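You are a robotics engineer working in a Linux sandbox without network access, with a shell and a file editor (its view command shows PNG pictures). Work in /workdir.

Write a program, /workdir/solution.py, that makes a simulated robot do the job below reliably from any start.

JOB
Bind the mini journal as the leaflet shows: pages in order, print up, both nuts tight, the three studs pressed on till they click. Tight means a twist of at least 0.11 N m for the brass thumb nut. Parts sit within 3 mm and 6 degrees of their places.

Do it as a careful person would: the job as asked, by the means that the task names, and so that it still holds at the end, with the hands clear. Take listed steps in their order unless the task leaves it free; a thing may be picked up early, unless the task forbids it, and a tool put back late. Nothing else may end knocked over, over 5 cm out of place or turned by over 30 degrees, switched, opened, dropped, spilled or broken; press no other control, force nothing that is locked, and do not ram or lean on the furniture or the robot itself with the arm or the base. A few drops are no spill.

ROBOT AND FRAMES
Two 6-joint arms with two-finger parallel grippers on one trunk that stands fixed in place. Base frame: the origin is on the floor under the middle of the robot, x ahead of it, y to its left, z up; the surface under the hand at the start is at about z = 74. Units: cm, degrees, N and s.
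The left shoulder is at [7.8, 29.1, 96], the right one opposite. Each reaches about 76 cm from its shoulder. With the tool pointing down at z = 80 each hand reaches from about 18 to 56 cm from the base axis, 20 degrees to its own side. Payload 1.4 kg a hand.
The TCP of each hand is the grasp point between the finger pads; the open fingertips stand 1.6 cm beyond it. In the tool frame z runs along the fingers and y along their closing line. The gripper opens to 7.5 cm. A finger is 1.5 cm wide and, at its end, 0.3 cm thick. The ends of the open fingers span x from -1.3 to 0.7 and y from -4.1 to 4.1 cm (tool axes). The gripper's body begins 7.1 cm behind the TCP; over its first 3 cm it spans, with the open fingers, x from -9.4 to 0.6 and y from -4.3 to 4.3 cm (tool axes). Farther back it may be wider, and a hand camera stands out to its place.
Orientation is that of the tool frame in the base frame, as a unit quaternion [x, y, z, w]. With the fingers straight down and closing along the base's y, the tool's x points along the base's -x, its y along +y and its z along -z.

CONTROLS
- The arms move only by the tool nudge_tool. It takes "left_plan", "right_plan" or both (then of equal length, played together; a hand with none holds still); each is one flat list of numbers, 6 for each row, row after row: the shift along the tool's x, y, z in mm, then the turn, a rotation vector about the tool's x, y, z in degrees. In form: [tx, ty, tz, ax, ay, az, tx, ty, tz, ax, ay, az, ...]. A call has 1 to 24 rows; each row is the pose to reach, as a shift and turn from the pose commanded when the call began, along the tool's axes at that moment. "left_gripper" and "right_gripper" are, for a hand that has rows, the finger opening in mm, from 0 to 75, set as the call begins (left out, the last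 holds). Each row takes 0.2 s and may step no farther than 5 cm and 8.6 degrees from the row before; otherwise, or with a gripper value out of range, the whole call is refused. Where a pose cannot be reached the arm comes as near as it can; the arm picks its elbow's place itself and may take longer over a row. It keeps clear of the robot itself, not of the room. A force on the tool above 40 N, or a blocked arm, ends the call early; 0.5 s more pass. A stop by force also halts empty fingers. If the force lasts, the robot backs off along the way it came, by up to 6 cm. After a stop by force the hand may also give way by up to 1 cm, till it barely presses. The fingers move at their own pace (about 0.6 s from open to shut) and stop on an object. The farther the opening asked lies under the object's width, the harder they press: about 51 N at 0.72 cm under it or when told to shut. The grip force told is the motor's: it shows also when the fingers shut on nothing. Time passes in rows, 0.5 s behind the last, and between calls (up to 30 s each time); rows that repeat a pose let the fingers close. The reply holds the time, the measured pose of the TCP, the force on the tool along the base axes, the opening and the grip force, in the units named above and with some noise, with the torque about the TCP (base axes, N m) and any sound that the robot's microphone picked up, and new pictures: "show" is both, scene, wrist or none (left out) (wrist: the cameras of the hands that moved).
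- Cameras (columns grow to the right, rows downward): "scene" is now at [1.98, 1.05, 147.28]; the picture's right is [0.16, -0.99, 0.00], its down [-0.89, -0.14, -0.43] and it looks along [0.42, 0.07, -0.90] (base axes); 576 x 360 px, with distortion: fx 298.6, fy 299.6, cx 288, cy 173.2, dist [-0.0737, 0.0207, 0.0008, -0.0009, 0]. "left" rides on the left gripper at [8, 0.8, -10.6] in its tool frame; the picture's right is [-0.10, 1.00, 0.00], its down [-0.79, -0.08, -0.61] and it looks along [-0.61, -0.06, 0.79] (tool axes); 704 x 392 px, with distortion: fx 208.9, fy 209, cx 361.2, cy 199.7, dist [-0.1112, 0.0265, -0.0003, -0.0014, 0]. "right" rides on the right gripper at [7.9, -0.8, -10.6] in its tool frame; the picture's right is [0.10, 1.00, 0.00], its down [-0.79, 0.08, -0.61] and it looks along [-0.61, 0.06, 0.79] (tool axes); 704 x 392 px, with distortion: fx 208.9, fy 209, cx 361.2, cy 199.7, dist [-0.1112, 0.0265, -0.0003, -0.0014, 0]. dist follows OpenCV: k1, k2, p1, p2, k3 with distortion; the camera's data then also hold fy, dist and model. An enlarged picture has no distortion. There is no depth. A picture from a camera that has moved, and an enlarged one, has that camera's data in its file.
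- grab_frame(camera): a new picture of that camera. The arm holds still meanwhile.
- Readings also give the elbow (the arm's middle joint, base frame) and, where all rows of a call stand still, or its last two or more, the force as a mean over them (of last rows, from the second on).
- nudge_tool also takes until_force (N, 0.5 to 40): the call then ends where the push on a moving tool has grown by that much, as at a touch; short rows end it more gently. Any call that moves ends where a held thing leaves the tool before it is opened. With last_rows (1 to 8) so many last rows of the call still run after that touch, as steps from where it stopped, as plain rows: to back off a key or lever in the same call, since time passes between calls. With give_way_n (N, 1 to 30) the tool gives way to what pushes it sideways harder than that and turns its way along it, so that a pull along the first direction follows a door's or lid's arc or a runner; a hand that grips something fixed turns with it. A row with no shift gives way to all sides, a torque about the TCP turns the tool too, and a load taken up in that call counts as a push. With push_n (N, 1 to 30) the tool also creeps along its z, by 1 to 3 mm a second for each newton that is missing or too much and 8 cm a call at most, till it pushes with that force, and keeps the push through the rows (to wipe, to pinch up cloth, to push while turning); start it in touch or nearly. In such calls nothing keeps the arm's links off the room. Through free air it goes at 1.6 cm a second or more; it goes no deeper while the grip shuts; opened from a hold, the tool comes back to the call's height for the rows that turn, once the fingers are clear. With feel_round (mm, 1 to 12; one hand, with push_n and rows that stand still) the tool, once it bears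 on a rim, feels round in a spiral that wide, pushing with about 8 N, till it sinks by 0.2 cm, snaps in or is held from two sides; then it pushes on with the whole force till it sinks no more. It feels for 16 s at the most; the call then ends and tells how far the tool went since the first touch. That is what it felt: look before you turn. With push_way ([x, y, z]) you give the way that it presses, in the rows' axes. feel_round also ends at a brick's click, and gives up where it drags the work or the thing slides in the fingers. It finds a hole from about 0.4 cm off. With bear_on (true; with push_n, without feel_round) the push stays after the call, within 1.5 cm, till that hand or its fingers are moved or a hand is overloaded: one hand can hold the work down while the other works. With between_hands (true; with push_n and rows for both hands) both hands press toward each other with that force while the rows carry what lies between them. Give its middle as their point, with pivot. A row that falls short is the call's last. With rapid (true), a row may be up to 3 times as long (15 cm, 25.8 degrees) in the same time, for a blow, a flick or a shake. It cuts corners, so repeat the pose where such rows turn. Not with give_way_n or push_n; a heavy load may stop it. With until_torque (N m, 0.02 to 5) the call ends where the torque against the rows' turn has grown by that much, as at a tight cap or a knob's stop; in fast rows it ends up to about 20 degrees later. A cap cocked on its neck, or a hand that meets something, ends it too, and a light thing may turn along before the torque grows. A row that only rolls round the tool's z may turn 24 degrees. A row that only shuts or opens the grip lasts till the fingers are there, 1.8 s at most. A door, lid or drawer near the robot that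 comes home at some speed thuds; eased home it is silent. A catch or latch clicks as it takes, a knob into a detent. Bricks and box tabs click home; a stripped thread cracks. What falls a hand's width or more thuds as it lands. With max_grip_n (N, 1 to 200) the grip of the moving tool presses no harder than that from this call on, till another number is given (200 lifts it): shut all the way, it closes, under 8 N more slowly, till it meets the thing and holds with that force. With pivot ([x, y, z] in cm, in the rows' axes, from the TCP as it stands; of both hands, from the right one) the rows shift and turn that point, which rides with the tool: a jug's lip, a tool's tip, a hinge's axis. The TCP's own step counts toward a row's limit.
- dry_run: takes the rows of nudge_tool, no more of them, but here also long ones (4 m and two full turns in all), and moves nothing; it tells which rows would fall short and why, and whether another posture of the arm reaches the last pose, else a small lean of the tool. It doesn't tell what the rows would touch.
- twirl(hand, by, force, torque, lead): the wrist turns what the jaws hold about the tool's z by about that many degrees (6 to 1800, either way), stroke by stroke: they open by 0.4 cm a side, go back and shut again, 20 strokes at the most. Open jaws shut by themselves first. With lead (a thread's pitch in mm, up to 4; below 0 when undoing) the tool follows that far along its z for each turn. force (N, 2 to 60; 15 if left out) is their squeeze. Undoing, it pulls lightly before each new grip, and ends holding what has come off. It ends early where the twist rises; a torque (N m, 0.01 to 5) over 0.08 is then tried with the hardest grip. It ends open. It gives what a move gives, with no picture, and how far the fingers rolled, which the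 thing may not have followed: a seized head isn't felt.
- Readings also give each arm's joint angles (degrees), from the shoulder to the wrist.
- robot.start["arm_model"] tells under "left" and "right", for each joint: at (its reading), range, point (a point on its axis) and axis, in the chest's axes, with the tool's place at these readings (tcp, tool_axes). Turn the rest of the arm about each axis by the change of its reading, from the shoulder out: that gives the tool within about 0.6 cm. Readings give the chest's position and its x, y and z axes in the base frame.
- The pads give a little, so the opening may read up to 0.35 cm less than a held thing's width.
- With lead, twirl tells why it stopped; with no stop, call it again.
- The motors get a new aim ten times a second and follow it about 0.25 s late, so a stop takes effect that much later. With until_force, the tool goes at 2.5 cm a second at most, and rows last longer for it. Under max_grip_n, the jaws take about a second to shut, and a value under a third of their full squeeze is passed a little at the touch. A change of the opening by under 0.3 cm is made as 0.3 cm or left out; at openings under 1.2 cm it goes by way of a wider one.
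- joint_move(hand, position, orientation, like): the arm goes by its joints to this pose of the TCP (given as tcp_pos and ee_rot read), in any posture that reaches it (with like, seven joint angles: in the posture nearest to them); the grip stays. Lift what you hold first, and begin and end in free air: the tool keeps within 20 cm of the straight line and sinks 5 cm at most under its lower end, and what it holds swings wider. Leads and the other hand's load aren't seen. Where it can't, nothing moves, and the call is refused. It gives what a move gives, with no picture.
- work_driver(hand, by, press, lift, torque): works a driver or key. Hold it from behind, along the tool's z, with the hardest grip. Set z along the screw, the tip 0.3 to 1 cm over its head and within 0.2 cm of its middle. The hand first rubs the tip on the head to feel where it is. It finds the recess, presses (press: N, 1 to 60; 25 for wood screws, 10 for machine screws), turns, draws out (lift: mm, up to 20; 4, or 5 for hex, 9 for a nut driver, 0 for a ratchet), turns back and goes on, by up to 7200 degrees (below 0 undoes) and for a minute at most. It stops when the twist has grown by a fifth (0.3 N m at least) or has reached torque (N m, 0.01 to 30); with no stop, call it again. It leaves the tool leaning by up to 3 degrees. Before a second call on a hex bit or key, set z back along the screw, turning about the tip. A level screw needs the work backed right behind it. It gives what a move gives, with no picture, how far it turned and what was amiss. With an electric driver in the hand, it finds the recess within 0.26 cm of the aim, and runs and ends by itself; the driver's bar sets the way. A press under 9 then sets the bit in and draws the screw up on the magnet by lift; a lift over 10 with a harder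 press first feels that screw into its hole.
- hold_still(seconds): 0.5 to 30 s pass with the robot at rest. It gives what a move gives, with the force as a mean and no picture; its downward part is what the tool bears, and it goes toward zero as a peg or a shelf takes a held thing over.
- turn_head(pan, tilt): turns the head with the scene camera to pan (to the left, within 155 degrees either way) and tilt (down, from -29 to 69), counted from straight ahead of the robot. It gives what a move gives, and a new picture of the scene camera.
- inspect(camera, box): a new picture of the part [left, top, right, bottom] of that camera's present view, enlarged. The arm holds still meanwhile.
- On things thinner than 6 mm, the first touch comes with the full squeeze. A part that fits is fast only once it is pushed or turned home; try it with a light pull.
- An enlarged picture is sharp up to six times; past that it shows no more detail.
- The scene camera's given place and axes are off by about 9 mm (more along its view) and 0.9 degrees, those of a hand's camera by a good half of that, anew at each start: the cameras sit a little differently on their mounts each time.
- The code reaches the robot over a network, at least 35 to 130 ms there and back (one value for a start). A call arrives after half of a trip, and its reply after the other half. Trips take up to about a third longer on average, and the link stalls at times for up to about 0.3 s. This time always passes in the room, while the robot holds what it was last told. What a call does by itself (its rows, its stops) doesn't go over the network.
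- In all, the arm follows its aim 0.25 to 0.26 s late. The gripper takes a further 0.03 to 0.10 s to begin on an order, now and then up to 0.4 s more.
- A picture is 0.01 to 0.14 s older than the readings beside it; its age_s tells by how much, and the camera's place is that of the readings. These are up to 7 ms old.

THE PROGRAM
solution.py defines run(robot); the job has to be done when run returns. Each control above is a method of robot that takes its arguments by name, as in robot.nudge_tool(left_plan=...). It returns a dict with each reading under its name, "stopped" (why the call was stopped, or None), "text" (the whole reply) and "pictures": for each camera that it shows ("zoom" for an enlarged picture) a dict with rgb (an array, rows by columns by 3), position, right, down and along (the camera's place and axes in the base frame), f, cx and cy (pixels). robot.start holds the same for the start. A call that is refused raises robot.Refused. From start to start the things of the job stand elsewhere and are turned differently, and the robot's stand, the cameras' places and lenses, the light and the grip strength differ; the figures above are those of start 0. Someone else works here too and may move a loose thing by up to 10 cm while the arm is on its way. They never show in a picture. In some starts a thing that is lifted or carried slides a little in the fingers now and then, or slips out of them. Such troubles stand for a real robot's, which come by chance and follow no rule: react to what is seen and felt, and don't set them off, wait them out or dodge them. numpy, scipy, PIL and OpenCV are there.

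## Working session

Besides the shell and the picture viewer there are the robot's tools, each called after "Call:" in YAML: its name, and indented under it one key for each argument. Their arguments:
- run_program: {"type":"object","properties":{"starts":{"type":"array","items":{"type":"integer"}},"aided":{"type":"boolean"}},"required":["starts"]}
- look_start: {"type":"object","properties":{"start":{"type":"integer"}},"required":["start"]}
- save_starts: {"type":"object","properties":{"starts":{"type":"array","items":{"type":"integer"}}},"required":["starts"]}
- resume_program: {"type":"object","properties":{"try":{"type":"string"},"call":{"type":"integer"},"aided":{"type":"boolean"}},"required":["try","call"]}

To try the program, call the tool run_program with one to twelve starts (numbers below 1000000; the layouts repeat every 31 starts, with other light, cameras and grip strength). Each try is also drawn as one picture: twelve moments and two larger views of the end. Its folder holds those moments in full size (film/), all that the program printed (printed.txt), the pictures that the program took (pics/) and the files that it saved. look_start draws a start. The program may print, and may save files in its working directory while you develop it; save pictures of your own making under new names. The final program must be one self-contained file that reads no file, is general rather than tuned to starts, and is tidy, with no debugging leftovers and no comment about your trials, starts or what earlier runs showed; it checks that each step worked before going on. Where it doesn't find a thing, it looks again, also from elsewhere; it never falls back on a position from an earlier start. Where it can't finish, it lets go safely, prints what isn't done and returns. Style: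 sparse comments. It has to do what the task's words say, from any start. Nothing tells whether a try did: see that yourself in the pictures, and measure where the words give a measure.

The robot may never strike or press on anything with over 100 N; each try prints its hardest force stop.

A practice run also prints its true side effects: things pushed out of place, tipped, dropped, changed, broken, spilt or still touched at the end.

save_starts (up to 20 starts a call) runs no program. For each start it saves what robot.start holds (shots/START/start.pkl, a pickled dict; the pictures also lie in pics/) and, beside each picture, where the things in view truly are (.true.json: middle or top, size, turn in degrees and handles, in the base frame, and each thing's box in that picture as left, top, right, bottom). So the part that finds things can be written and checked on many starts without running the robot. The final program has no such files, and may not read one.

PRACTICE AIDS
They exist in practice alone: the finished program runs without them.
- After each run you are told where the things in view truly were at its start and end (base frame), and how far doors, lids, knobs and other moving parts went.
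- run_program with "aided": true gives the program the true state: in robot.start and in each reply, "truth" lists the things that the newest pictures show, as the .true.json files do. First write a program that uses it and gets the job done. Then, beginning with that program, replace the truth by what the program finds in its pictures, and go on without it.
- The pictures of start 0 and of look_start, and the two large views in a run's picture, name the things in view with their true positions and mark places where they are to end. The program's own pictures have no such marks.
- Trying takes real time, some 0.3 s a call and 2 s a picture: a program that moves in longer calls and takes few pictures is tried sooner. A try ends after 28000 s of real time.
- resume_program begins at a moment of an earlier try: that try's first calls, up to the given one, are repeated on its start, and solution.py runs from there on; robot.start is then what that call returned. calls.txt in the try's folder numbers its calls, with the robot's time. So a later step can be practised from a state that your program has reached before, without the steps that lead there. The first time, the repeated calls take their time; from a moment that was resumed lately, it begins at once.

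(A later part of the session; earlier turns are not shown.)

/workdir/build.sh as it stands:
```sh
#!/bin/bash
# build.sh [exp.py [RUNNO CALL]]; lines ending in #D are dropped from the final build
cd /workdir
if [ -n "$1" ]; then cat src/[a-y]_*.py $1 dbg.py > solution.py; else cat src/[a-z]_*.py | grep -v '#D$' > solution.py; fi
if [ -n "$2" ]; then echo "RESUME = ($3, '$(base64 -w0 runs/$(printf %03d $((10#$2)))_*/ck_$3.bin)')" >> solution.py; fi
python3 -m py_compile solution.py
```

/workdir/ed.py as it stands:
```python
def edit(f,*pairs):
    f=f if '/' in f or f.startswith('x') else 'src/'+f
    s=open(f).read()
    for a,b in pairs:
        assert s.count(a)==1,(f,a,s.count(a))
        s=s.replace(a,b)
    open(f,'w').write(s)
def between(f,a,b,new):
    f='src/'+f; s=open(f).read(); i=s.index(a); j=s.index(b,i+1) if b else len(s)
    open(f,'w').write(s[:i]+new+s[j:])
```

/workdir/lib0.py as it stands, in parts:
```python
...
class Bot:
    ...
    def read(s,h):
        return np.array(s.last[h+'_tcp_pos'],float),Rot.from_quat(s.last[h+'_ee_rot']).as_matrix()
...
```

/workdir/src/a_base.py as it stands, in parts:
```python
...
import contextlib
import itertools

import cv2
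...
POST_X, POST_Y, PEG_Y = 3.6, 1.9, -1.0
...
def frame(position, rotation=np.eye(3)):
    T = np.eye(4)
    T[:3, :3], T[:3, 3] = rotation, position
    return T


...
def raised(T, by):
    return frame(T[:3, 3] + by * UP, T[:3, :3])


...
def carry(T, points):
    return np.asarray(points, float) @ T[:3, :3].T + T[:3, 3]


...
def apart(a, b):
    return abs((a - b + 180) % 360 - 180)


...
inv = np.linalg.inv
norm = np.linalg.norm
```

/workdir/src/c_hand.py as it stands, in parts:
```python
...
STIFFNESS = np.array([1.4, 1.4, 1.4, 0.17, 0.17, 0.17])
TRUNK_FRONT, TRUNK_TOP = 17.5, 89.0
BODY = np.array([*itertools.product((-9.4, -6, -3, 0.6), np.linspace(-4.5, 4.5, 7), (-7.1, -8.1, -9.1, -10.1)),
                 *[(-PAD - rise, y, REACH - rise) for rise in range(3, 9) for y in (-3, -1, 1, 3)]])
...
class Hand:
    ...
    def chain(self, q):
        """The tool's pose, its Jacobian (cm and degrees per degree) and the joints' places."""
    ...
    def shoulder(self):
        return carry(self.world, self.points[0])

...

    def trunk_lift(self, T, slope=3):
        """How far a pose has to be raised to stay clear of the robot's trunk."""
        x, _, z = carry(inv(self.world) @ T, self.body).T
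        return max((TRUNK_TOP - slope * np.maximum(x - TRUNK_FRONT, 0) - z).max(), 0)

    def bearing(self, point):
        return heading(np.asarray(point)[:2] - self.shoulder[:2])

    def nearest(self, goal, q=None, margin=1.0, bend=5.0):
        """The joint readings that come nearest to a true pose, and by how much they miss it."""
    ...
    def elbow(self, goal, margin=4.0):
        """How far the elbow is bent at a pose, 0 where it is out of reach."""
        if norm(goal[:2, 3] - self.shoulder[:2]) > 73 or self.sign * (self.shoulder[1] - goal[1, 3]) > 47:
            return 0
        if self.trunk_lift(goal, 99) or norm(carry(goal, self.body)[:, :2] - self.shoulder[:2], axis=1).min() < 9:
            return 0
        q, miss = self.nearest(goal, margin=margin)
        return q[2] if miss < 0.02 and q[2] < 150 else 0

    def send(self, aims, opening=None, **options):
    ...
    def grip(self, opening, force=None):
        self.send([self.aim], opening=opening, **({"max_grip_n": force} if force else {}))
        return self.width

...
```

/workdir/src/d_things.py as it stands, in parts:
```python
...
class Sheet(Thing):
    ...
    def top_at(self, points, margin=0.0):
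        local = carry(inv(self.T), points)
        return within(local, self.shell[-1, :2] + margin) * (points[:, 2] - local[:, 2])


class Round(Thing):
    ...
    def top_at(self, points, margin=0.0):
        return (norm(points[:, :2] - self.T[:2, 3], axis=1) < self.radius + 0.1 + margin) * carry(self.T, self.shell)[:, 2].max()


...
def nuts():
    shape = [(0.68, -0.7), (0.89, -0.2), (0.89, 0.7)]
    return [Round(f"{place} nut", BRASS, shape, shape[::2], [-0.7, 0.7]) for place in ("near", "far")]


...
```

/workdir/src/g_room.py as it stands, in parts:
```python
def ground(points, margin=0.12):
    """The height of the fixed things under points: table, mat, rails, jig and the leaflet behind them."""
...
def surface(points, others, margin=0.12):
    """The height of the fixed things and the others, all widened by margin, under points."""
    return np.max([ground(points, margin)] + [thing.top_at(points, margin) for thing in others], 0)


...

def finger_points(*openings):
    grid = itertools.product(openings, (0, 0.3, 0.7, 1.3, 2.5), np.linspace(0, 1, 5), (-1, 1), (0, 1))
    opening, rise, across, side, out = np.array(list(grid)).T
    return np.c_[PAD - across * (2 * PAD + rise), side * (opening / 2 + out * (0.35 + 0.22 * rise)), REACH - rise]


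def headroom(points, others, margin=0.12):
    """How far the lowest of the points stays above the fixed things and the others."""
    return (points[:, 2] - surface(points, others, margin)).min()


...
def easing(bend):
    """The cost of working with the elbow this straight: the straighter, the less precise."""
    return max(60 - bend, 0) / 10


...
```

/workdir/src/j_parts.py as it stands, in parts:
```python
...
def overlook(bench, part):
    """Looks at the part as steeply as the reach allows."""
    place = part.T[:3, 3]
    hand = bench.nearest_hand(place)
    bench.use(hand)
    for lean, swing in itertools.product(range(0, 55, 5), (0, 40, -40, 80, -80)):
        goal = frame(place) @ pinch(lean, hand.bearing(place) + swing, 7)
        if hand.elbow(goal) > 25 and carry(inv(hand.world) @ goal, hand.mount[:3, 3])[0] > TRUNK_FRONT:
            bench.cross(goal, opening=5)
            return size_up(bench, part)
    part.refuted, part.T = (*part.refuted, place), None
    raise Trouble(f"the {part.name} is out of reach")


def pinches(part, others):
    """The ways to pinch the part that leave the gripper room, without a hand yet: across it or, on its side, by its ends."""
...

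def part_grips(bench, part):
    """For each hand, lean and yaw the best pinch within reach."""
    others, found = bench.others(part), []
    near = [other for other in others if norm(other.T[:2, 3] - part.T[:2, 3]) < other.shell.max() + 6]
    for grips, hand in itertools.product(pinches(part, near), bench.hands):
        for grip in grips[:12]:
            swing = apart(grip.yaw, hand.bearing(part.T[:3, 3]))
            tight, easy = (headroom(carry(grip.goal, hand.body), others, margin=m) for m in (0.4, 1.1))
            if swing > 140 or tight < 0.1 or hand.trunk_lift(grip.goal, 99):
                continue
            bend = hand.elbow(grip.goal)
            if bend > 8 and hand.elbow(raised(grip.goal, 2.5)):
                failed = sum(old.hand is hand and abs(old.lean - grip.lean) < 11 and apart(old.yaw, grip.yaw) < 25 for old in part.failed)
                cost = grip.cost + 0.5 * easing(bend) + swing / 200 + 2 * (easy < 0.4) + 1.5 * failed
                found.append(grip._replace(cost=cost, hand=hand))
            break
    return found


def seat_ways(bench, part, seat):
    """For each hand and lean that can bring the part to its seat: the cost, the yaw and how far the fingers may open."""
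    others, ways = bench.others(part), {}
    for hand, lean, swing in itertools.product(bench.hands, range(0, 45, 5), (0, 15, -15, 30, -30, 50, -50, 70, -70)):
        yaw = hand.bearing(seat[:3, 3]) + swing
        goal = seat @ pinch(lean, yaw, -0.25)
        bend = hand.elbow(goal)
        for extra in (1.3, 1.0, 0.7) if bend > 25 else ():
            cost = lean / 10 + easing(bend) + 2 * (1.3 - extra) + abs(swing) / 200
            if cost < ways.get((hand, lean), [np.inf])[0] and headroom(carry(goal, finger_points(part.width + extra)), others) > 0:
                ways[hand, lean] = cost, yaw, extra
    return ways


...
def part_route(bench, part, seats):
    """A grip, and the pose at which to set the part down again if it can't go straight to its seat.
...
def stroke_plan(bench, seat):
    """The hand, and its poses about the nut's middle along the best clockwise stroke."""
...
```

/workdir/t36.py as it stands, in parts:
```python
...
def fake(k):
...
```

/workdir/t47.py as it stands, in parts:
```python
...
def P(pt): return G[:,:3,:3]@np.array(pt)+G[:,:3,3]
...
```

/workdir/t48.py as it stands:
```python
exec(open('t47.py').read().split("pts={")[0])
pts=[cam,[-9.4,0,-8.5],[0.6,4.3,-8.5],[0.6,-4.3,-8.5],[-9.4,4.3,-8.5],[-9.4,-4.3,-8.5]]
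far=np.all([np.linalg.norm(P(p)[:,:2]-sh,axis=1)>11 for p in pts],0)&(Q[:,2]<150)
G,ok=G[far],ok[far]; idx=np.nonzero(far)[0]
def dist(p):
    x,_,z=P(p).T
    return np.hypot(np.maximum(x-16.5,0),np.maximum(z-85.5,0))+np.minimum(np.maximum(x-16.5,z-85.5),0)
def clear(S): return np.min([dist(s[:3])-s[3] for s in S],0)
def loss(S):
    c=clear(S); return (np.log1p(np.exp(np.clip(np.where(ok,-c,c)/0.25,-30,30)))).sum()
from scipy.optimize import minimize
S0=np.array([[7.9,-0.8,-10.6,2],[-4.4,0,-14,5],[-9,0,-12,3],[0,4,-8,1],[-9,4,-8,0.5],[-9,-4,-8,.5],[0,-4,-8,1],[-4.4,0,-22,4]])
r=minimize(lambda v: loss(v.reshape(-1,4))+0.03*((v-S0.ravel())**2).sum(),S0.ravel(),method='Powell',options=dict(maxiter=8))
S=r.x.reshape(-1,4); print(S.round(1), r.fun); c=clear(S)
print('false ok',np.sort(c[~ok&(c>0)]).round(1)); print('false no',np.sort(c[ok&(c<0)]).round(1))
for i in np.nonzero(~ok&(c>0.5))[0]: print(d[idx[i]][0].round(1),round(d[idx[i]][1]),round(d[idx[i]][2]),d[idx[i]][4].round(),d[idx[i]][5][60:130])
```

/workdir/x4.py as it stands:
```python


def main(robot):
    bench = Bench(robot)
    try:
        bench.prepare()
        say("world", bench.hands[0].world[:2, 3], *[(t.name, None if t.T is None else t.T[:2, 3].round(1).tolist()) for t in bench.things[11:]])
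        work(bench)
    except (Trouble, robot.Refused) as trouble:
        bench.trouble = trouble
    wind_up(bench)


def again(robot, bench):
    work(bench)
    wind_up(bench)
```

```bash
cd /workdir && cat > t49.py <<'E'
exec(open('t48.py').read().split("from scipy")[0])
PAD,REACH=0.6,1.76
BODY = np.array([*itertools.product((-9.4, -6, -3, 0.6), np.linspace(-4.5, 4.5, 7), (-7.1, -8.1, -9.1, -10.1)),
                 *[(-PAD - rise, y, REACH - rise) for rise in range(3, 9) for y in (-3, -1, 1, 3)]])
cube=cam+list(itertools.product((-1.2, 1.2), repeat=3))
for rear in ([],[(-8,0,-14)],[(-8,0,-18),(0,0,-18),(-4,4,-18),(-4,-4,-18)],[(-8,0,-22),(0,0,-22),(-4,4,-22),(-4,-4,-22)],[(-7,0,-25),(-1,0,-25),(-4,3,-25),(-4,-3,-25)]):
    c=np.min([dist(p) for p in [*BODY,*cube,*rear]],0)
    print(rear); print('  blocked with room',np.sort(c[~ok&(c>-0.3)]).round(1)); print('  free', [(m,int((ok&(c<m)).sum())) for m in (0,0.3,0.5,0.8,1,1.5)])
old=np.min([np.maximum(P(p)[:,0]-17.5,P(p)[:,2]-89) for p in [*BODY,*cube]],0); print('old',(ok&(old<0)).sum(),(~ok&(old>0)).sum())
E
python3 t49.py
```

```text
1271 229 1500
[]
  blocked with room [-0.3 -0.3 -0.2 -0.2 -0.2 -0.1  0.1  0.1  0.2  0.3  0.3  0.3  0.3  0.3
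  0.4  0.4  0.4  0.4  0.5  0.5  0.6  0.7  0.7  1.3  1.4]
  free [(0, 27), (0.3, 37), (0.5, 47), (0.8, 61), (1, 79), (1.5, 104)]
[(-8, 0, -14)]
  blocked with room [-0.3 -0.3 -0.2 -0.2 -0.2 -0.1  0.1  0.1  0.2  0.3  0.3  0.3  0.3  0.3
  0.4  0.4  0.4  0.4  0.5  0.5  0.6  0.7  0.7  1.3  1.4]
  free [(0, 27), (0.3, 37), (0.5, 47), (0.8, 61), (1, 79), (1.5, 104)]
[(-8, 0, -18), (0, 0, -18), (-4, 4, -18), (-4, -4, -18)]
  blocked with room [-0.3 -0.3 -0.2 -0.2 -0.2 -0.1  0.1  0.1  0.2  0.3  0.3  0.3  0.3  0.3
  0.4  0.4  0.4  0.4  0.5  0.5  0.6  0.7  0.7  1.3  1.4]
  free [(0, 27), (0.3, 37), (0.5, 47), (0.8, 61), (1, 79), (1.5, 104)]
[(-8, 0, -22), (0, 0, -22), (-4, 4, -22), (-4, -4, -22)]
  blocked with room [-0.3 -0.3 -0.2 -0.2 -0.2 -0.1  0.1  0.1  0.2  0.3  0.3  0.3  0.3  0.3
  0.4  0.4  0.4  0.4  0.5  0.5  0.6  0.7  0.7  1.3  1.4]
  free [(0, 27), (0.3, 37), (0.5, 47), (0.8, 61), (1, 79), (1.5, 104)]
[(-7, 0, -25), (-1, 0, -25), (-4, 3, -25), (-4, -3, -25)]
  blocked with room [-0.3 -0.3 -0.2 -0.2 -0.2 -0.1  0.1  0.1  0.2  0.3  0.3  0.3  0.3  0.3
  0.4  0.4  0.4  0.4  0.5  0.5  0.6  0.7  0.7  1.3  1.4]
  free [(0, 27), (0.3, 37), (0.5, 47), (0.8, 61), (1, 79), (1.5, 104)]
old 166 1
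```

```bash
cd /workdir && python3 - <<'E'
exec(open('ed.py').read())
edit('src/c_hand.py',
("TRUNK_FRONT, TRUNK_TOP = 17.5, 89.0\n","TRUNK_FRONT, TRUNK_TOP = 16.5, 85.5\n"),
('''    def trunk_lift(self, T, slope=3):
        """How far a pose has to be raised to stay clear of the robot's trunk."""
        x, _, z = carry(inv(self.world) @ T, self.body).T
        return max((TRUNK_TOP - slope * np.maximum(x - TRUNK_FRONT, 0) - z).max(), 0)
''','''    def trunk_lift(self, T):
        """How far a pose has to be raised to pass well clear of the robot's trunk."""
        x, _, z = carry(inv(self.world) @ T, self.body).T
        return max((TRUNK_TOP + 3.5 - 3 * np.maximum(x - TRUNK_FRONT - 1, 0) - z).max(), 0)

    def trunk_room(self, told):
        """How far the gripper stays from the trunk at a pose in the base frame."""
        return norm(np.maximum(carry(told, self.body)[:, ::2] - [TRUNK_FRONT, TRUNK_TOP], 0), axis=1).min()

    def sees(self, T, point):
        """Whether the camera looks past the trunk at a point."""
        eye, point = carry(inv(self.world), [carry(T, self.mount[:3, 3]), point])
        return np.interp(TRUNK_TOP, [point[2], eye[2]], [point[0], eye[0]]) > TRUNK_FRONT + 0.8
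'''),
('''        if self.trunk_lift(goal, 99) or norm(carry(goal, self.body)[:, :2] - self.shoulder[:2], axis=1).min() < 9:
            return 0
        q, miss = self.nearest(goal, margin=margin)
        return q[2] if miss < 0.02 and q[2] < 150 else 0
''','''        if self.trunk_room(inv(self.world) @ goal) < 0.6 or norm(carry(goal, self.body)[:, :2] - self.shoulder[:2], axis=1).min() < 9:
            return 0
        q, miss = self.nearest(goal, margin=margin)
        return q[2] if miss < 0.02 and q[2] < 150 and self.trunk_room(self.chain(q)[0]) > 0.9 else 0
'''))
edit('src/j_parts.py',
("carry(inv(hand.world) @ goal, hand.mount[:3, 3])[0] > TRUNK_FRONT:","hand.sees(goal, place):"),
("if swing > 140 or tight < 0.1 or hand.trunk_lift(grip.goal, 99):","trunk = hand.trunk_room(inv(hand.world) @ grip.goal)\n            if swing > 140 or tight < 0.1 or trunk < 0.9 or not hand.sees(raised(grip.goal, 2.5), part.T[:3, 3]):"),
("swing / 200 + 2 * (easy < 0.4) + 1.5 * failed","swing / 200 + 2 * (easy < 0.4) + max(2.5 - trunk, 0) + 1.5 * failed"))
E
./build.sh x4.py; (timeout 560 python3 t36.py 4 0 13 > /tmp/a.txt 2>&1 &) ; timeout 560 python3 t36.py 18 28 3 > /tmp/b.txt 2>&1; sleep 5; cat /tmp/a.txt /tmp/b.txt
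```

```text
layout 18 [37.5  8.5]
  green  [-16.3 -14.5] t0: r l-15 y-58 b114 c2.5 w1.7+1.6 low-0.25 -> l-15 [ -7. -11.] t0 | l l0 y383 b84 c1.3 w1.7+1.6 low-0.25 -> seat c0.0 y-36 x1.3
layout 28 [37.5  8.5]
layout 3 [37.5 -6.5]
  red st [-16.7  -8. ] t0: r l-15 y-36 b127 c2.5 w1.9+1.6 low-0.25 -> l-15 [  2. -14.] t0 | r l0 y-5 b100 c1.2 w1.9+1.6 low-0.25 -> seat c0.2 y83 x1.3
```

```bash
cd /workdir && sleep 20; cat /tmp/a.txt; ps aux | grep t36 | head -3
```

```text
agent     9506  0.0  0.0   7696  3192 ?        S    08:59   0:00 timeout 560 python3 t36.py 4 0 13
agent     9534  0.0  0.0   4320  2660 ?        S    09:03   0:00 grep t36
```

```bash
cd /workdir && cat > t50.py <<'E'
import sys; __name__='x'
exec(open('t36.py').read())
say=print
b,o=fake(6); t=b.nuts[0]; seat=frame([-3.6,POST_Y,80.82])
import cProfile,pstats
pr=cProfile.Profile(); pr.enable()
seats=seat_ways(b,t,seat); part_route(b,t,seats); stroke_plan(b,seat)
pr.disable(); pstats.Stats(pr).sort_stats('cumtime').print_stats(22)
E
python3 t50.py | cut -c1-140; cat /tmp/a.txt
```

```text
== near nut -1.3150154516569548 left lean 10 yaw 320 cost 0.6849845483430451 then None 0 None 1.78 1.6
         15820494 function calls in 21.893 seconds

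   Ordered by: cumulative time
   List reduced from 182 to 22 due to restriction <22>

   ncalls  tottime  percall  cumtime  percall filename:lineno(function)
        1    0.083    0.083   20.933   20.933 /workdir/src/j_parts.py:113(part_route)
        1    0.080    0.080   20.274   20.274 /workdir/src/j_parts.py:64(part_grips)
    14822    0.145    0.000    8.003    0.001 /workdir/src/g_room.py:15(surface)
     2160    0.045    0.000    7.078    0.003 /workdir/src/c_hand.py:127(elbow)
    17865    0.025    0.000    6.904    0.000 /workdir/src/j_parts.py:71(<genexpr>)
    11942    0.033    0.000    6.669    0.001 /workdir/src/g_room.py:32(headroom)
      721    0.241    0.000    6.642    0.009 /workdir/src/j_parts.py:42(pinches)
     2160    0.372    0.000    6.407    0.003 /workdir/src/c_hand.py:106(nearest)
    11696    0.105    0.000    4.166    0.000 /workdir/src/c_hand.py:68(true_at)
   131362    0.681    0.000    4.127    0.000 /workdir/src/d_things.py:195(top_at)
    11696    0.261    0.000    3.222    0.000 /workdir/src/c_hand.py:61(error_terms)
    20552    0.614    0.000    2.886    0.000 /workdir/src/g_room.py:26(finger_points)
    14822    0.807    0.000    2.633    0.000 /workdir/src/g_room.py:3(ground)
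   175828    1.145    0.000    2.380    0.000 /workdir/src/a_base.py:85(within)
    13566    1.108    0.000    2.164    0.000 /workdir/src/c_hand.py:50(chain)
   414502    1.660    0.000    1.660    0.000 {method 'reduce' of 'numpy.ufunc' objects}
   439886    1.601    0.000    1.601    0.000 {built-in method numpy.array}
   263952    1.346    0.000    1.461    0.000 /workdir/src/a_base.py:60(carry)
     4320    0.016    0.000    1.430    0.000 /workdir/src/j_parts.py:58(<genexpr>)
    11696    0.064    0.000    1.326    0.000 /workdir/src/a_base.py:55(gap)


layout 4 [37.5 -6.5]
  red st [-16.4  -1.9] t0: r l-15 y-55 b119 c4.5 w1.9+1.6 low-0.25 -> l-15 [  2. -14.] t0 | r l0 y-5 b100 c1.2 w1.9+1.6 low-0.25 -> seat c0.2 y83 x1.3
layout 0 [37.5  8.5]
  far nu [16.   5.4] t90: r l51 y47 b21 c6.8 w1.4+1.6 low0.25 -> l0 [ -2. -35.] t90 | r l-35 y-28 b78 c0.4 w1.8+1.6 low-0.50 -> l51 [-8. -8.] t4 | l l0 y360 b92 c0.5 w1.8+1.6 low-0.25 -> seat c0.0 y-29 x1.3 strokes l l14 150.0
  blue s [-14.  -39.7] t0: r l-10 y74 b149 c1.6 w1.5+1.6 low-0.25 -> l-10 [ -7. -11.] t0 | l l0 y383 b84 c1.3 w1.5+1.6 low-0.25 -> seat c0.0 y-39 x1.3
  red st [-15.9  -3.8] t82: r l-10 y-66 b91 c2.4 w1.9+1.6 low-0.25 -> l0 [ -2. -35.] t92 | r l-35 y-121 b140 c0.9 w1.9+1.6 low-0.50 -> l51 [-8. -8.] t4 | l l0 y360 b92 c1.2 w1.9+1.6 low-0.25 -> seat c0.1 y-48 x1.3
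layout 13 [37.5 -1.5]
  red st [-16.   -6.8] t0: r l-15 y-44 b116 c4.6 w1.9+1.0 low-0.25 -> l-15 [  2. -18.] t0 | r l0 y-17 b98 c1.3 w1.9+1.6 low-0.25 -> seat c0.2 y88 x1.3
```

```bash
cd /workdir && python3 - <<'E'
exec(open('ed.py').read())
edit('src/a_base.py',("import itertools\n","import functools\nimport itertools\n"))
edit('src/g_room.py',("def finger_points(*openings):","@functools.cache\ndef finger_points(*openings):"),
('''    return np.max([ground(points, margin)] + [thing.top_at(points, margin) for thing in others], 0)''',
'''    low, high = points[:, :2].min(0) - margin, points[:, :2].max(0) + margin
    near = [thing for thing in others if norm(thing.T[:2, 3] - np.clip(thing.T[:2, 3], low, high)) < 1.2 * thing.shell.max() + 0.3]
    return np.max([ground(points, margin)] + [thing.top_at(points, margin) for thing in near], 0)'''))
between('j_parts.py','def part_grips','def seat_ways','''def part_grips(bench, part):
    """For each hand, lean and yaw the best pinch within reach."""
    others, place, found = bench.others(part), part.T[:3, 3], []
    for grips, hand in itertools.product(pinches(part, others), bench.hands):
        for grip in grips[:12]:
            swing, trunk = apart(grip.yaw, hand.bearing(place)), hand.trunk_room(inv(hand.world) @ grip.goal)
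            if swing > 140 or trunk < 0.9 or not hand.sees(raised(grip.goal, 2.5), place):
                continue
            body = carry(grip.goal, hand.body)
            if headroom(body, others, margin=0.4) < 0.1:
                continue
            bend = hand.elbow(grip.goal)
            if bend > 8 and hand.elbow(raised(grip.goal, 2.5)):
                failed = sum(old.hand is hand and abs(old.lean - grip.lean) < 11 and apart(old.yaw, grip.yaw) < 25 for old in part.failed)
                cramped = 2 * (headroom(body, others, margin=1.1) < 0.4) + max(2.5 - trunk, 0)
                found.append(grip._replace(cost=grip.cost + 0.5 * easing(bend) + swing / 200 + cramped + 1.5 * failed, hand=hand))
            break
    return found


''')
E
sed -n '/^def part_grips/,/^def seat_ways/p' src/j_parts.py | tail -8; grep -n "surface(" src/*.py | cut -c1-170; ./build.sh x4.py; python3 t50.py | cut -c1-140 | head -12
```

```text
                failed = sum(old.hand is hand and abs(old.lean - grip.lean) < 11 and apart(old.yaw, grip.yaw) < 25 for old in part.failed)
                cramped = 2 * (headroom(body, others, margin=1.1) < 0.4) + max(2.5 - trunk, 0)
                found.append(grip._replace(cost=grip.cost + 0.5 * easing(bend) + swing / 200 + cramped + 1.5 * failed, hand=hand))
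            break
    return found


def seat_ways(bench, part, seat):
src/d_things.py:156:        steps[:, 2] = (surface(below.reshape(-1, 3) + TABLE_Z * UP, others).reshape(len(steps), -1) - below[..., 2]).max(1)
src/d_things.py:306:        for level, (tipped, way) in itertools.product({TABLE_Z, MAT_Z, *surface(place + circle(1, 0, 6), others)}, lies):
src/d_things.py:309:            under = surface(T[:3, 3] + circle(0.8 if tipped % 90 else 0.35, 0, 6), others)
src/d_things.py:338:                known = surface(at, others) >= z if z == 75.0 else known | (surface(at, others) >= z)
src/g_room.py:15:def surface(points, others, margin=0.12):
src/g_room.py:37:    return (points[:, 2] - surface(points, others, margin)).min()
src/j_parts.py:58:            tight, easy = ((points[:, 2] - surface(points, others, margin=m)).reshape(len(goals), -1).min(1) for m in (0.03, 0.3))
== near nut -1.3150154516569548 left lean 10 yaw 320 cost 0.6849845483430451 then None 0 None 1.78 1.6
         11681545 function calls in 13.481 seconds

   Ordered by: cumulative time
   List reduced from 181 to 22 due to restriction <22>

   ncalls  tottime  percall  cumtime  percall filename:lineno(function)
        1    0.090    0.090   12.380   12.380 /workdir/src/j_parts.py:113(part_route)
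        1    0.065    0.065   11.668   11.668 /workdir/src/j_parts.py:64(part_grips)
     2160    0.043    0.000    6.498    0.003 /workdir/src/c_hand.py:127(elbow)
     2160    0.325    0.000    5.885    0.003 /workdir/src/c_hand.py:106(nearest)
      721    0.194    0.000    3.890    0.005 /workdir/src/j_parts.py:42(pinches)
```

```bash
cd /workdir && python3 - <<'E'
exec(open('ed.py').read())
edit('src/g_room.py',("points[:, :2].min(0) - margin, points[:, :2].max(0) + margin","points[:, :2].min(0, initial=99) - margin, points[:, :2].max(0, initial=-99) + margin"))
E
grep -q LIMIT x4.py || sed -i '1i\\n\nLIMIT = 1500' x4.py; ./build.sh x4.py; python3 t34.py 2>&1 | tail -3
```

```text
53 52.0 [[1.13 0.57 0.03]
 [1.36 0.59 0.32]
 [1.94 0.77 0.86]]
```

Call:
run_program:
  starts: [6,4,0,8,10,25]
  aided: true

```text
start 6: the program ran to its end; ended at 949 s after 572 calls; force stops 0; side effects: none; picture: runs/044_start6/film.png
truly, at the start (base frame, cm): red page middle [40.0, 21.5, 75.8], turned -90.0 degrees; yellow page middle [55.0, -15.4, 75.8], turned -90.0 degrees; blue page middle [55.0, 30.5, 75.8], turned -90.0 degrees; brown page middle [40.0, -24.4, 75.8], turned -90.0 degrees; pink page middle [55.0, 12.5, 75.8], turned -90.0 degrees; green page middle [40.0, 30.6, 75.8], turned -90.0 degrees; orange page middle [40.0, -15.5, 75.8], turned -90.0 degrees; purple page middle [55.0, 21.6, 75.8], turned -90.0 degrees; teal page middle [40.0, 12.5, 75.8], turned -90.0 degrees; rose-printed cover middle [55.0, -24.5, 76.0], turned -90.0 degrees; dark spine strip middle [55.0, -33.0, 75.8], turned -90.0 degrees; red cover stud middle [64.5, -15.7, 74.4], turned -8.0 degrees; green cover stud middle [38.5, -8.7, 75.3], turned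 -94.0 degrees; brass thumb nut middle [34.4, 5.4, 75.6], turned -166.0 degrees; brass thumb nut middle [52.5, -10.1, 75.6], turned 120.0 degrees; journal back board middle [47.5, -1.5, 79.5], turned -90.0 degrees
truly, at the end (base frame, cm): red page middle [47.4, -1.4, 78.2], turned -90.0 degrees; blue page middle [47.4, -1.5, 78.5], turned -90.0 degrees; brown page middle [47.4, -1.4, 78.7], turned -90.0 degrees; pink page middle [47.4, -1.5, 79.0], turned -90.0 degrees; green page middle [47.4, -1.4, 79.1], turned -90.0 degrees; orange page middle [47.4, -1.4, 79.3], turned -90.0 degrees; teal page middle [47.4, -1.4, 79.6], turned -90.0 degrees; rose-printed cover middle [47.5, -1.4, 80.0], turned -90.0 degrees; dark spine strip middle [56.5, -37.7, 75.0], turned -90.0 degrees; red cover stud middle [64.5, -15.7, 74.4], turned -8.0 degrees; green cover stud middle [38.5, -8.7, 75.3], turned -94.0 degrees; blue cover stud middle [57.6, -43.1, 74.4], turned -67.0 degrees; brass thumb nut middle [34.4, 5.4, 75.6], turned -166.0 degrees; brass thumb nut middle [52.5, -10.1, 75.6], turned 120.0 degrees
Not done: spine strip, near nut, far nut, blue stud, green stud, red stud (None).

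start 4: the program ran to its end; ended at 1250 s after 752 calls; force stops 0; side effects: none; picture: runs/044_start4/film.png
truly, at the start (base frame, cm): red page middle [30.0, 16.5, 75.8], turned -90.0 degrees; yellow page middle [45.0, -20.4, 75.8], turned -90.0 degrees; blue page middle [45.0, 25.5, 75.8], turned -90.0 degrees; brown page middle [30.0, -29.5, 75.8], turned -90.0 degrees; pink page middle [45.0, 7.5, 75.8], turned -90.0 degrees; green page middle [30.0, 25.6, 75.8], turned -90.0 degrees; orange page middle [30.0, -20.5, 75.8], turned -90.0 degrees; purple page middle [45.0, 16.6, 75.8], turned -90.0 degrees; teal page middle [30.0, 7.5, 75.8], turned -90.0 degrees; rose-printed cover middle [45.0, -29.5, 76.0], turned -90.0 degrees; dark spine strip middle [45.0, -38.0, 75.8], turned -90.0 degrees; red cover stud middle [21.1, -8.4, 74.4], turned 18.0 degrees; green cover stud middle [35.4, -14.7, 75.3], turned 124.0 degrees; blue cover stud middle [27.4, -45.4, 74.4], turned 75.0 degrees; brass thumb nut middle [49.0, -8.3, 75.6], turned -117.0 degrees; brass thumb nut middle [39.6, 0.9, 75.6], turned 1.0 degrees
truly, at the end (base frame, cm): red page middle [37.4, -6.6, 78.2], turned -91.0 degrees; yellow page middle [37.4, -6.5, 78.4], turned -90.0 degrees; blue page middle [37.5, -6.6, 78.5], turned -90.0 degrees; brown page middle [37.4, -6.6, 78.8], turned -90.0 degrees; pink page middle [37.4, -6.6, 79.0], turned -90.0 degrees; green page middle [37.5, -6.5, 79.1], turned -90.0 degrees; orange page middle [37.4, -6.6, 79.3], turned -90.0 degrees; purple page middle [37.5, -6.5, 79.5], turned -90.0 degrees; teal page middle [37.5, -6.6, 79.6], turned -90.0 degrees; rose-printed cover middle [37.4, -6.6, 80.0], turned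 -90.0 degrees; dark spine strip middle [37.4, -4.7, 80.0], turned -90.0 degrees; red cover stud middle [41.0, -7.6, 80.4], turned -44.0 degrees; green cover stud middle [37.4, -7.6, 80.4], turned 150.0 degrees; blue cover stud middle [33.8, -7.6, 80.4], turned -53.0 degrees; brass thumb nut middle [41.1, -4.7, 80.8], turned -95.0 degrees; brass thumb nut middle [33.9, -4.6, 80.8], turned -19.0 degrees
The journal is bound.

start 0: the program ran to its end; ended at 1490 s after 929 calls; force stops 0; side effects: none; picture: runs/044_start0/film.png
truly, at the start (base frame, cm): red page middle [30.0, 31.5, 75.8], turned -90.0 degrees; yellow page middle [45.0, -5.4, 75.8], turned -90.0 degrees; blue page middle [45.0, 40.5, 75.8], turned -90.0 degrees; brown page middle [30.0, -14.4, 75.8], turned -90.0 degrees; pink page middle [45.0, 22.5, 75.8], turned -90.0 degrees; green page middle [30.0, 40.6, 75.8], turned -90.0 degrees; orange page middle [30.0, -5.5, 75.8], turned -90.0 degrees; purple page middle [45.0, 31.6, 75.8], turned -90.0 degrees; teal page middle [30.0, 22.5, 75.8], turned -90.0 degrees; rose-printed cover middle [45.0, -14.5, 76.0], turned -90.0 degrees; dark spine strip middle [45.0, -23.0, 75.8], turned -90.0 degrees; red cover stud middle [21.6, 4.7, 74.9], turned -86.0 degrees; green cover stud middle [25.3, 0.6, 75.3], turned 70.0 degrees; blue cover stud middle [23.5, -31.2, 74.4], turned 1.0 degrees; brass thumb nut middle [28.9, -0.1, 75.6], turned 48.0 degrees; brass thumb nut middle [53.5, 13.9, 74.8], turned 90.0 degrees
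truly, at the end (base frame, cm): red page middle [37.4, 8.5, 78.2], turned -91.0 degrees; yellow page middle [37.4, 8.7, 78.4], turned -91.0 degrees; blue page middle [37.5, 8.6, 78.5], turned -90.0 degrees; brown page middle [37.4, 8.7, 78.8], turned -90.0 degrees; pink page middle [37.4, 8.6, 79.0], turned -90.0 degrees; green page middle [37.4, 8.7, 79.1], turned -91.0 degrees; orange page middle [37.4, 8.6, 79.3], turned -91.0 degrees; purple page middle [37.4, 8.7, 79.5], turned -90.0 degrees; teal page middle [37.4, 8.6, 79.6], turned -90.0 degrees; rose-printed cover middle [37.4, 8.6, 80.0], turned -91.0 degrees; dark spine strip middle [37.4, 10.5, 80.0], turned -91.0 degrees; red cover stud middle [41.0, 7.6, 80.4], turned -178.0 degrees; green cover stud middle [37.4, 7.6, 80.4], turned 95.0 degrees; blue cover stud middle [33.8, 7.6, 80.4], turned 82.0 degrees; brass thumb nut middle [41.0, 10.5, 80.8], turned 29.0 degrees; brass thumb nut middle [33.8, 10.5, 80.8], turned 100.0 degrees
The journal is bound.

start 8: the program ran to its end; ended at 1862 s after 1108 calls; force stops 0; side effects: none; picture: runs/044_start8/film.png
truly, at the start (base frame, cm): red page middle [45.0, 31.5, 75.8], turned -90.0 degrees; yellow page middle [60.0, -5.4, 75.8], turned -90.0 degrees; blue page middle [60.0, 40.5, 75.8], turned -90.0 degrees; brown page middle [45.0, -14.4, 75.8], turned -90.0 degrees; pink page middle [60.0, 22.5, 75.8], turned -90.0 degrees; green page middle [45.0, 40.6, 75.8], turned -90.0 degrees; orange page middle [45.0, -5.5, 75.8], turned -90.0 degrees; purple page middle [60.0, 31.6, 75.8], turned -90.0 degrees; teal page middle [45.0, 22.5, 75.8], turned -90.0 degrees; rose-printed cover middle [60.0, -14.5, 76.0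], turned -90.0 degrees; dark spine strip middle [60.0, -23.0, 75.8], turned -90.0 degrees; red cover stud middle [52.8, 0.4, 75.3], turned 122.0 degrees; green cover stud middle [36.0, 9.1, 74.4], turned 99.0 degrees; blue cover stud middle [43.4, -28.3, 75.3], turned -153.0 degrees; brass thumb nut middle [41.0, 1.9, 75.6], turned -167.0 degrees; journal back board middle [52.5, 8.5, 79.5], turned -90.0 degrees
truly, at the end (base frame, cm): red page middle [52.4, 8.6, 78.2], turned -91.0 degrees; yellow page middle [52.4, 8.7, 78.4], turned -91.0 degrees; blue page middle [52.4, 8.6, 78.5], turned -91.0 degrees; brown page middle [52.4, 8.6, 78.8], turned -90.0 degrees; pink page middle [52.4, 8.6, 79.0], turned -90.0 degrees; green page middle [52.5, 8.7, 79.1], turned -90.0 degrees; orange page middle [52.4, 8.6, 79.3], turned -90.0 degrees; teal page middle [52.4, 8.6, 79.6], turned -90.0 degrees; rose-printed cover middle [52.4, 8.6, 80.0], turned -90.0 degrees; dark spine strip middle [52.4, 10.5, 80.0], turned -90.0 degrees; red cover stud middle [56.0, 7.6, 80.4], turned 129.0 degrees; green cover stud middle [52.4, 7.6, 80.4], turned -155.0 degrees; blue cover stud middle [48.8, 7.6, 80.4], turned -113.0 degrees; brass thumb nut middle [48.9, 10.5, 80.8], turned 177.0 degrees
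Not done: far nut (the far nut isn't where it was expected).

start 10: the program ran to its end; ended at 1611 s after 949 calls; force stops 0; side effects: none; picture: runs/044_start10/film.png
truly, at the start (base frame, cm): red page middle [35.0, 31.5, 75.8], turned -90.0 degrees; yellow page middle [50.0, -5.4, 75.8], turned -90.0 degrees; blue page middle [50.0, 40.5, 75.8], turned -90.0 degrees; brown page middle [35.0, -14.5, 75.8], turned -90.0 degrees; pink page middle [50.0, 22.5, 75.8], turned -90.0 degrees; green page middle [35.0, 40.6, 75.8], turned -90.0 degrees; orange page middle [35.0, -5.5, 75.8], turned -90.0 degrees; purple page middle [50.0, 31.6, 75.8], turned -90.0 degrees; teal page middle [35.0, 22.5, 75.8], turned -90.0 degrees; rose-printed cover middle [50.0, -14.5, 76.0], turned -90.0 degrees; dark spine strip middle [50.0, -23.0, 75.8], turned -90.0 degrees; red cover stud middle [58.4, 5.3, 74.9], turned -92.0 degrees; green cover stud middle [26.0, 2.3, 74.4], turned -130.0 degrees; blue cover stud middle [42.1, -30.6, 74.4], turned 159.0 degrees; brass thumb nut middle [60.5, -6.9, 74.7], turned 125.0 degrees; brass thumb nut middle [34.0, -0.4, 75.6], turned -5.0 degrees
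truly, at the end (base frame, cm): red page middle [42.4, 8.6, 78.2], turned -90.0 degrees; yellow page middle [42.4, 8.6, 78.4], turned -90.0 degrees; blue page middle [42.4, 8.6, 78.5], turned -90.0 degrees; brown page middle [42.5, 8.7, 78.8], turned -90.0 degrees; pink page middle [42.5, 8.6, 79.0], turned -90.0 degrees; green page middle [42.4, 8.7, 79.1], turned -90.0 degrees; orange page middle [42.4, 8.6, 79.3], turned -90.0 degrees; purple page middle [42.4, 8.7, 79.5], turned -91.0 degrees; teal page middle [42.4, 8.6, 79.6], turned -90.0 degrees; rose-printed cover middle [42.5, 8.6, 80.0], turned -90.0 degrees; dark spine strip middle [42.4, 10.5, 80.0], turned -90.0 degrees; red cover stud middle [46.1, 7.6, 80.4], turned -151.0 degrees; green cover stud middle [42.5, 7.6, 80.4], turned -28.0 degrees; blue cover stud middle [38.9, 7.6, 80.4], turned -75.0 degrees; brass thumb nut middle [38.9, 10.5, 80.8], turned 51.0 degrees; brass thumb nut middle [46.1, 10.4, 80.8], turned -37.0 degrees
The journal is bound.

start 25: the program ran to its end; ended at 1347 s after 763 calls; force stops 0; side effects: none; picture: runs/044_start25/film.png
truly, at the start (base frame, cm): red page middle [45.0, 31.5, 75.8], turned -90.0 degrees; yellow page middle [60.0, -5.4, 75.8], turned -90.0 degrees; blue page middle [60.0, 40.5, 75.8], turned -90.0 degrees; brown page middle [45.0, -14.4, 75.8], turned -90.0 degrees; pink page middle [60.0, 22.5, 75.8], turned -90.0 degrees; green page middle [45.0, 40.6, 75.8], turned -90.0 degrees; orange page middle [45.0, -5.5, 75.8], turned -90.0 degrees; purple page middle [60.0, 31.6, 75.8], turned -90.0 degrees; teal page middle [45.0, 22.5, 75.8], turned -90.0 degrees; rose-printed cover middle [60.0, -14.5, 76.0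], turned -90.0 degrees; dark spine strip middle [60.0, -23.0, 75.8], turned -90.0 degrees; red cover stud middle [36.3, -7.8, 74.4], turned -99.0 degrees; green cover stud middle [48.1, 1.0, 75.3], turned -68.0 degrees; blue cover stud middle [51.7, -26.7, 75.3], turned 72.0 degrees; brass thumb nut middle [69.3, 0.3, 74.7], turned 64.0 degrees; brass thumb nut middle [35.9, -0.9, 74.8], turned -85.0 degrees
truly, at the end (base frame, cm): red page middle [52.4, 8.6, 78.2], turned -91.0 degrees; yellow page middle [52.4, 8.6, 78.4], turned -90.0 degrees; blue page middle [52.4, 8.6, 78.5], turned -91.0 degrees; brown page middle [52.4, 8.6, 78.8], turned -91.0 degrees; pink page middle [52.4, 8.6, 79.0], turned -91.0 degrees; green page middle [52.4, 8.7, 79.1], turned -91.0 degrees; orange page middle [52.4, 8.6, 79.3], turned -91.0 degrees; purple page middle [52.4, 8.6, 79.5], turned -91.0 degrees; teal page middle [52.4, 8.5, 79.6], turned -90.0 degrees; rose-printed cover middle [52.4, 8.5, 80.0], turned -91.0 degrees; dark spine strip middle [52.4, 10.4, 80.0], turned -91.0 degrees; red cover stud middle [55.9, 7.5, 80.4], turned -127.0 degrees; green cover stud middle [52.3, 7.5, 80.4], turned -59.0 degrees; blue cover stud middle [48.8, 7.6, 80.4], turned 114.0 degrees; brass thumb nut middle [69.3, 0.3, 74.7], turned 64.0 degrees; brass thumb nut middle [48.9, 10.5, 80.8], turned 128.0 degrees
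Not done: far nut (there is no way to take the far nut).
```

```bash
cd /workdir; grep -n "DONE cover" runs/044_start6/dbg.txt; awk '/DONE cover/{f=1} f' runs/044_start6/dbg.txt | cut -c1-200 | head -70
```

```text
193:[302 450] DONE cover
[302 450] DONE cover
[302 450] CHECKPOINT 302
[302 450] == spine strip 1.4 right lean 20.0 [-0.6  0.   1.4] None
[305 455]    lying [  8.51 -31.36  74.9 ] [ 0.61 -4.95 -0.84] 0.89 40
[305 455] == spine strip inf no way
[313 472]    rub [  8.39 -30.92  74.9 ] 1.0 [-2.4, -0.3, 5.2]
[314 474]    rubbed 1.03 [-5.5, 1.5, 3.9]
[319 480]    found [  7.88 -32.15  75.75] [ -0.87  -7.93 179.36] [1.58, 1.58, 1.58, 1.58] 0.85 [([55.3, -33.7, 75.8], -90.0, 0)]
[319 480] == spine strip inf no way
[327 501]    rub [  7.77 -31.71  75.75] 0.27 [3.1, -0.8, 3.9]
[328 502]    rubbed 0.25 [-3.7, 0.1, 0.1]
[333 509]    found [  8.03 -32.41  75.63] [ -1.57   2.39 179.36] [1.58, 1.57, 1.56, 1.56] 0.86 [([55.4, -33.9, 75.8], -91.0, 0)]
[333 509] == spine strip inf no way
[341 528]    rub [  7.92 -31.98  75.63] 0.4 [0.7, 0.9, 2.2]
[342 530]    rubbed 0.37 [-2.9, 1.0, 0.7]
[347 536]    found [  8.15 -32.77  75.64] [ -1.61   2.44 179.48] [1.61, 1.59, 1.58, 1.57] 0.88 [([55.5, -34.3, 75.8], -91.0, 0)]
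[347 536] == spine strip inf no way
[355 556]    rub [  8.04 -32.33  75.64] 0.35 [3.0, -1.5, 3.4]
[356 558]    rubbed 0.3 [-2.7, 1.3, 0.1]
[361 565]    found [  8.28 -33.23  75.65] [ -1.91   1.92 179.32] [1.62, 1.62, 1.62, 1.62] 0.9 [([55.7, -34.7, 75.8], -91.0, 0)]
[361 565] == spine strip inf no way
[369 585]    rub [  8.17 -32.8   75.65] 0.35 [1.0, -0.2, 2.3]
[370 587]    rubbed 0.33 [-3.2, 1.3, 0.5]
[375 593]    found [  8.43 -33.65  75.68] [ -2.89   5.08 179.27] [1.66, 1.66, 1.66, 1.66] 0.93 [([55.8, -35.2, 75.8], -91.0, 0)]
[375 593] == spine strip inf no way
[383 613]    rub [  8.32 -33.21  75.68] 0.28 [-3.6, -0.1, 1.3]
[384 614]    rubbed 0.3 [-4.3, 1.1, 1.7]
[389 621]    found [  8.57 -33.84  75.65] [ -1.87   2.52 179.12] [1.61, 1.61, 1.61, 1.61] 0.88 [([55.9, -35.4, 75.8], -91.0, 0)]
[389 621] == spine strip inf no way
[397 641]    rub [  8.46 -33.41  75.65] 0.35 [-3.3, 0.2, 1.3]
[398 642]    rubbed 0.33 [-3.2, 0.5, 0.4]
[403 648]    found [  8.7  -34.04  75.63] [ -1.61   3.05 179.13] [1.58, 1.58, 1.58, 1.57] 0.85 [([56.1, -35.6, 75.8], -91.0, 0)]
[403 648] == spine strip inf no way
[413 671]    rub [  8.59 -33.6   75.63] 0.34 [-1.4, 0.1, 0.8]
[414 672]    rubbed 0.19 [-3.1, 0.5, -0.3]
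[419 678]    found [  8.61 -34.83  75.77] [  0.59 -61.28 168.82] [1.25, 1.24, 1.24, 1.23] 0.86 [([56.2, -36.3, 75.6], -90.0, 41)]
[419 678] == spine strip inf no way
[427 694]    rub [  8.61 -34.48  76.06] 0.03 [2.7, 0.1, 0.4]
[428 695]    rubbed -0.42 [-1.4, -1.2, 1.2]
[433 701]    found [  8.64 -34.96  75.8 ] [  0.61 -59.45 169.66] [1.31, 1.31, 1.3, 1.3] 0.86 [([56.3, -36.4, 75.5], -90.0, 36)]
[433 701] == spine strip inf no way
[441 717]    rub [  8.64 -34.61  76.08] -0.16 [0.6, 0.0, 0.5]
[442 718]    rubbed -0.87 [-1.8, 1.0, 1.2]
[447 724]    found [  8.84 -35.41  74.78] [ 1.08 -0.88  0.33] [1.6, 1.6, 1.6, 1.59] 0.86 [([56.2, -36.9, 75.0], -90.0, 0)]
[447 724] == spine strip inf no way
[455 741]    rub [  8.73 -34.97  74.78] 0.41 [2.2, -0.8, 4.7]
[456 742]    rubbed 0.36 [-2.3, -0.4, 0.2]
[461 749]    found [  8.88 -35.48  74.78] [   1.44    1.89 -179.66] [1.61, 1.61, 1.61, 1.61] 0.87 [([56.2, -37.0, 75.0], -90.0, 0)]
[461 749] == spine strip inf no way
[469 766]    rub [  8.77 -35.04  74.78] 0.42 [-0.8, -0.8, 3.2]
[470 768]    rubbed 0.38 [-6.0, 0.7, 1.2]
[475 774]    found [  8.9  -35.53  74.77] [   1.24    1.6  -179.69] [1.56, 1.56, 1.55, 1.54] 0.82 [([56.3, -37.0, 75.0], -90.0, 0)]
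[475 774] == spine strip inf no way
[483 791]    rub [  8.79 -35.09  74.77] 0.44 [0.0, 0.6, 1.4]
[484 792]    rubbed 0.4 [-5.4, 0.5, 1.0]
[489 799]    found [  8.94 -35.6   74.77] [   1.33    1.23 -179.73] [1.64, 1.63, 1.63, 1.63] 0.9 [([56.3, -37.1, 75.0], -90.0, 0)]
[489 799] == spine strip inf no way
[499 818]    rub [  8.83 -35.17  74.77] 0.42 [-2.8, 0.2, 2.7]
[500 819]    rubbed 0.43 [-2.6, 0.7, 1.4]
[505 826]    found [  8.98 -35.72  74.77] [   1.3     1.77 -179.76] [1.65, 1.64, 1.63, 1.63] 0.9 [([56.3, -37.2, 75.0], -90.0, 0)]
[505 826] == spine strip inf no way
[513 843]    rub [  8.87 -35.29  74.77] 0.41 [-3.5, 0.5, 2.7]
[514 845]    rubbed 0.4 [-3.5, 1.8, 1.4]
[519 851]    found [  9.02 -35.79  74.77] [   1.25    1.38 -179.78] [1.64, 1.63, 1.63, 1.63] 0.89 [([56.4, -37.3, 75.0], -90.0, 0)]
[519 851] == spine strip inf no way
[527 868]    rub [  8.91 -35.36  74.77] 0.4 [-3.2, 0.5, 1.3]
[528 869]    rubbed 0.38 [-6.6, 1.9, 1.8]
[533 876]    found [  9.04 -35.86  74.77] [   1.17    1.64 -179.76] [1.6, 1.6, 1.59, 1.59] 0.86 [([56.4, -37.4, 75.0], -90.0, 0)]
[533 876] == spine strip inf no way
[541 892]    rub [  8.93 -35.42  74.77] 0.42 [-1.2, -0.5, 0.5]
```

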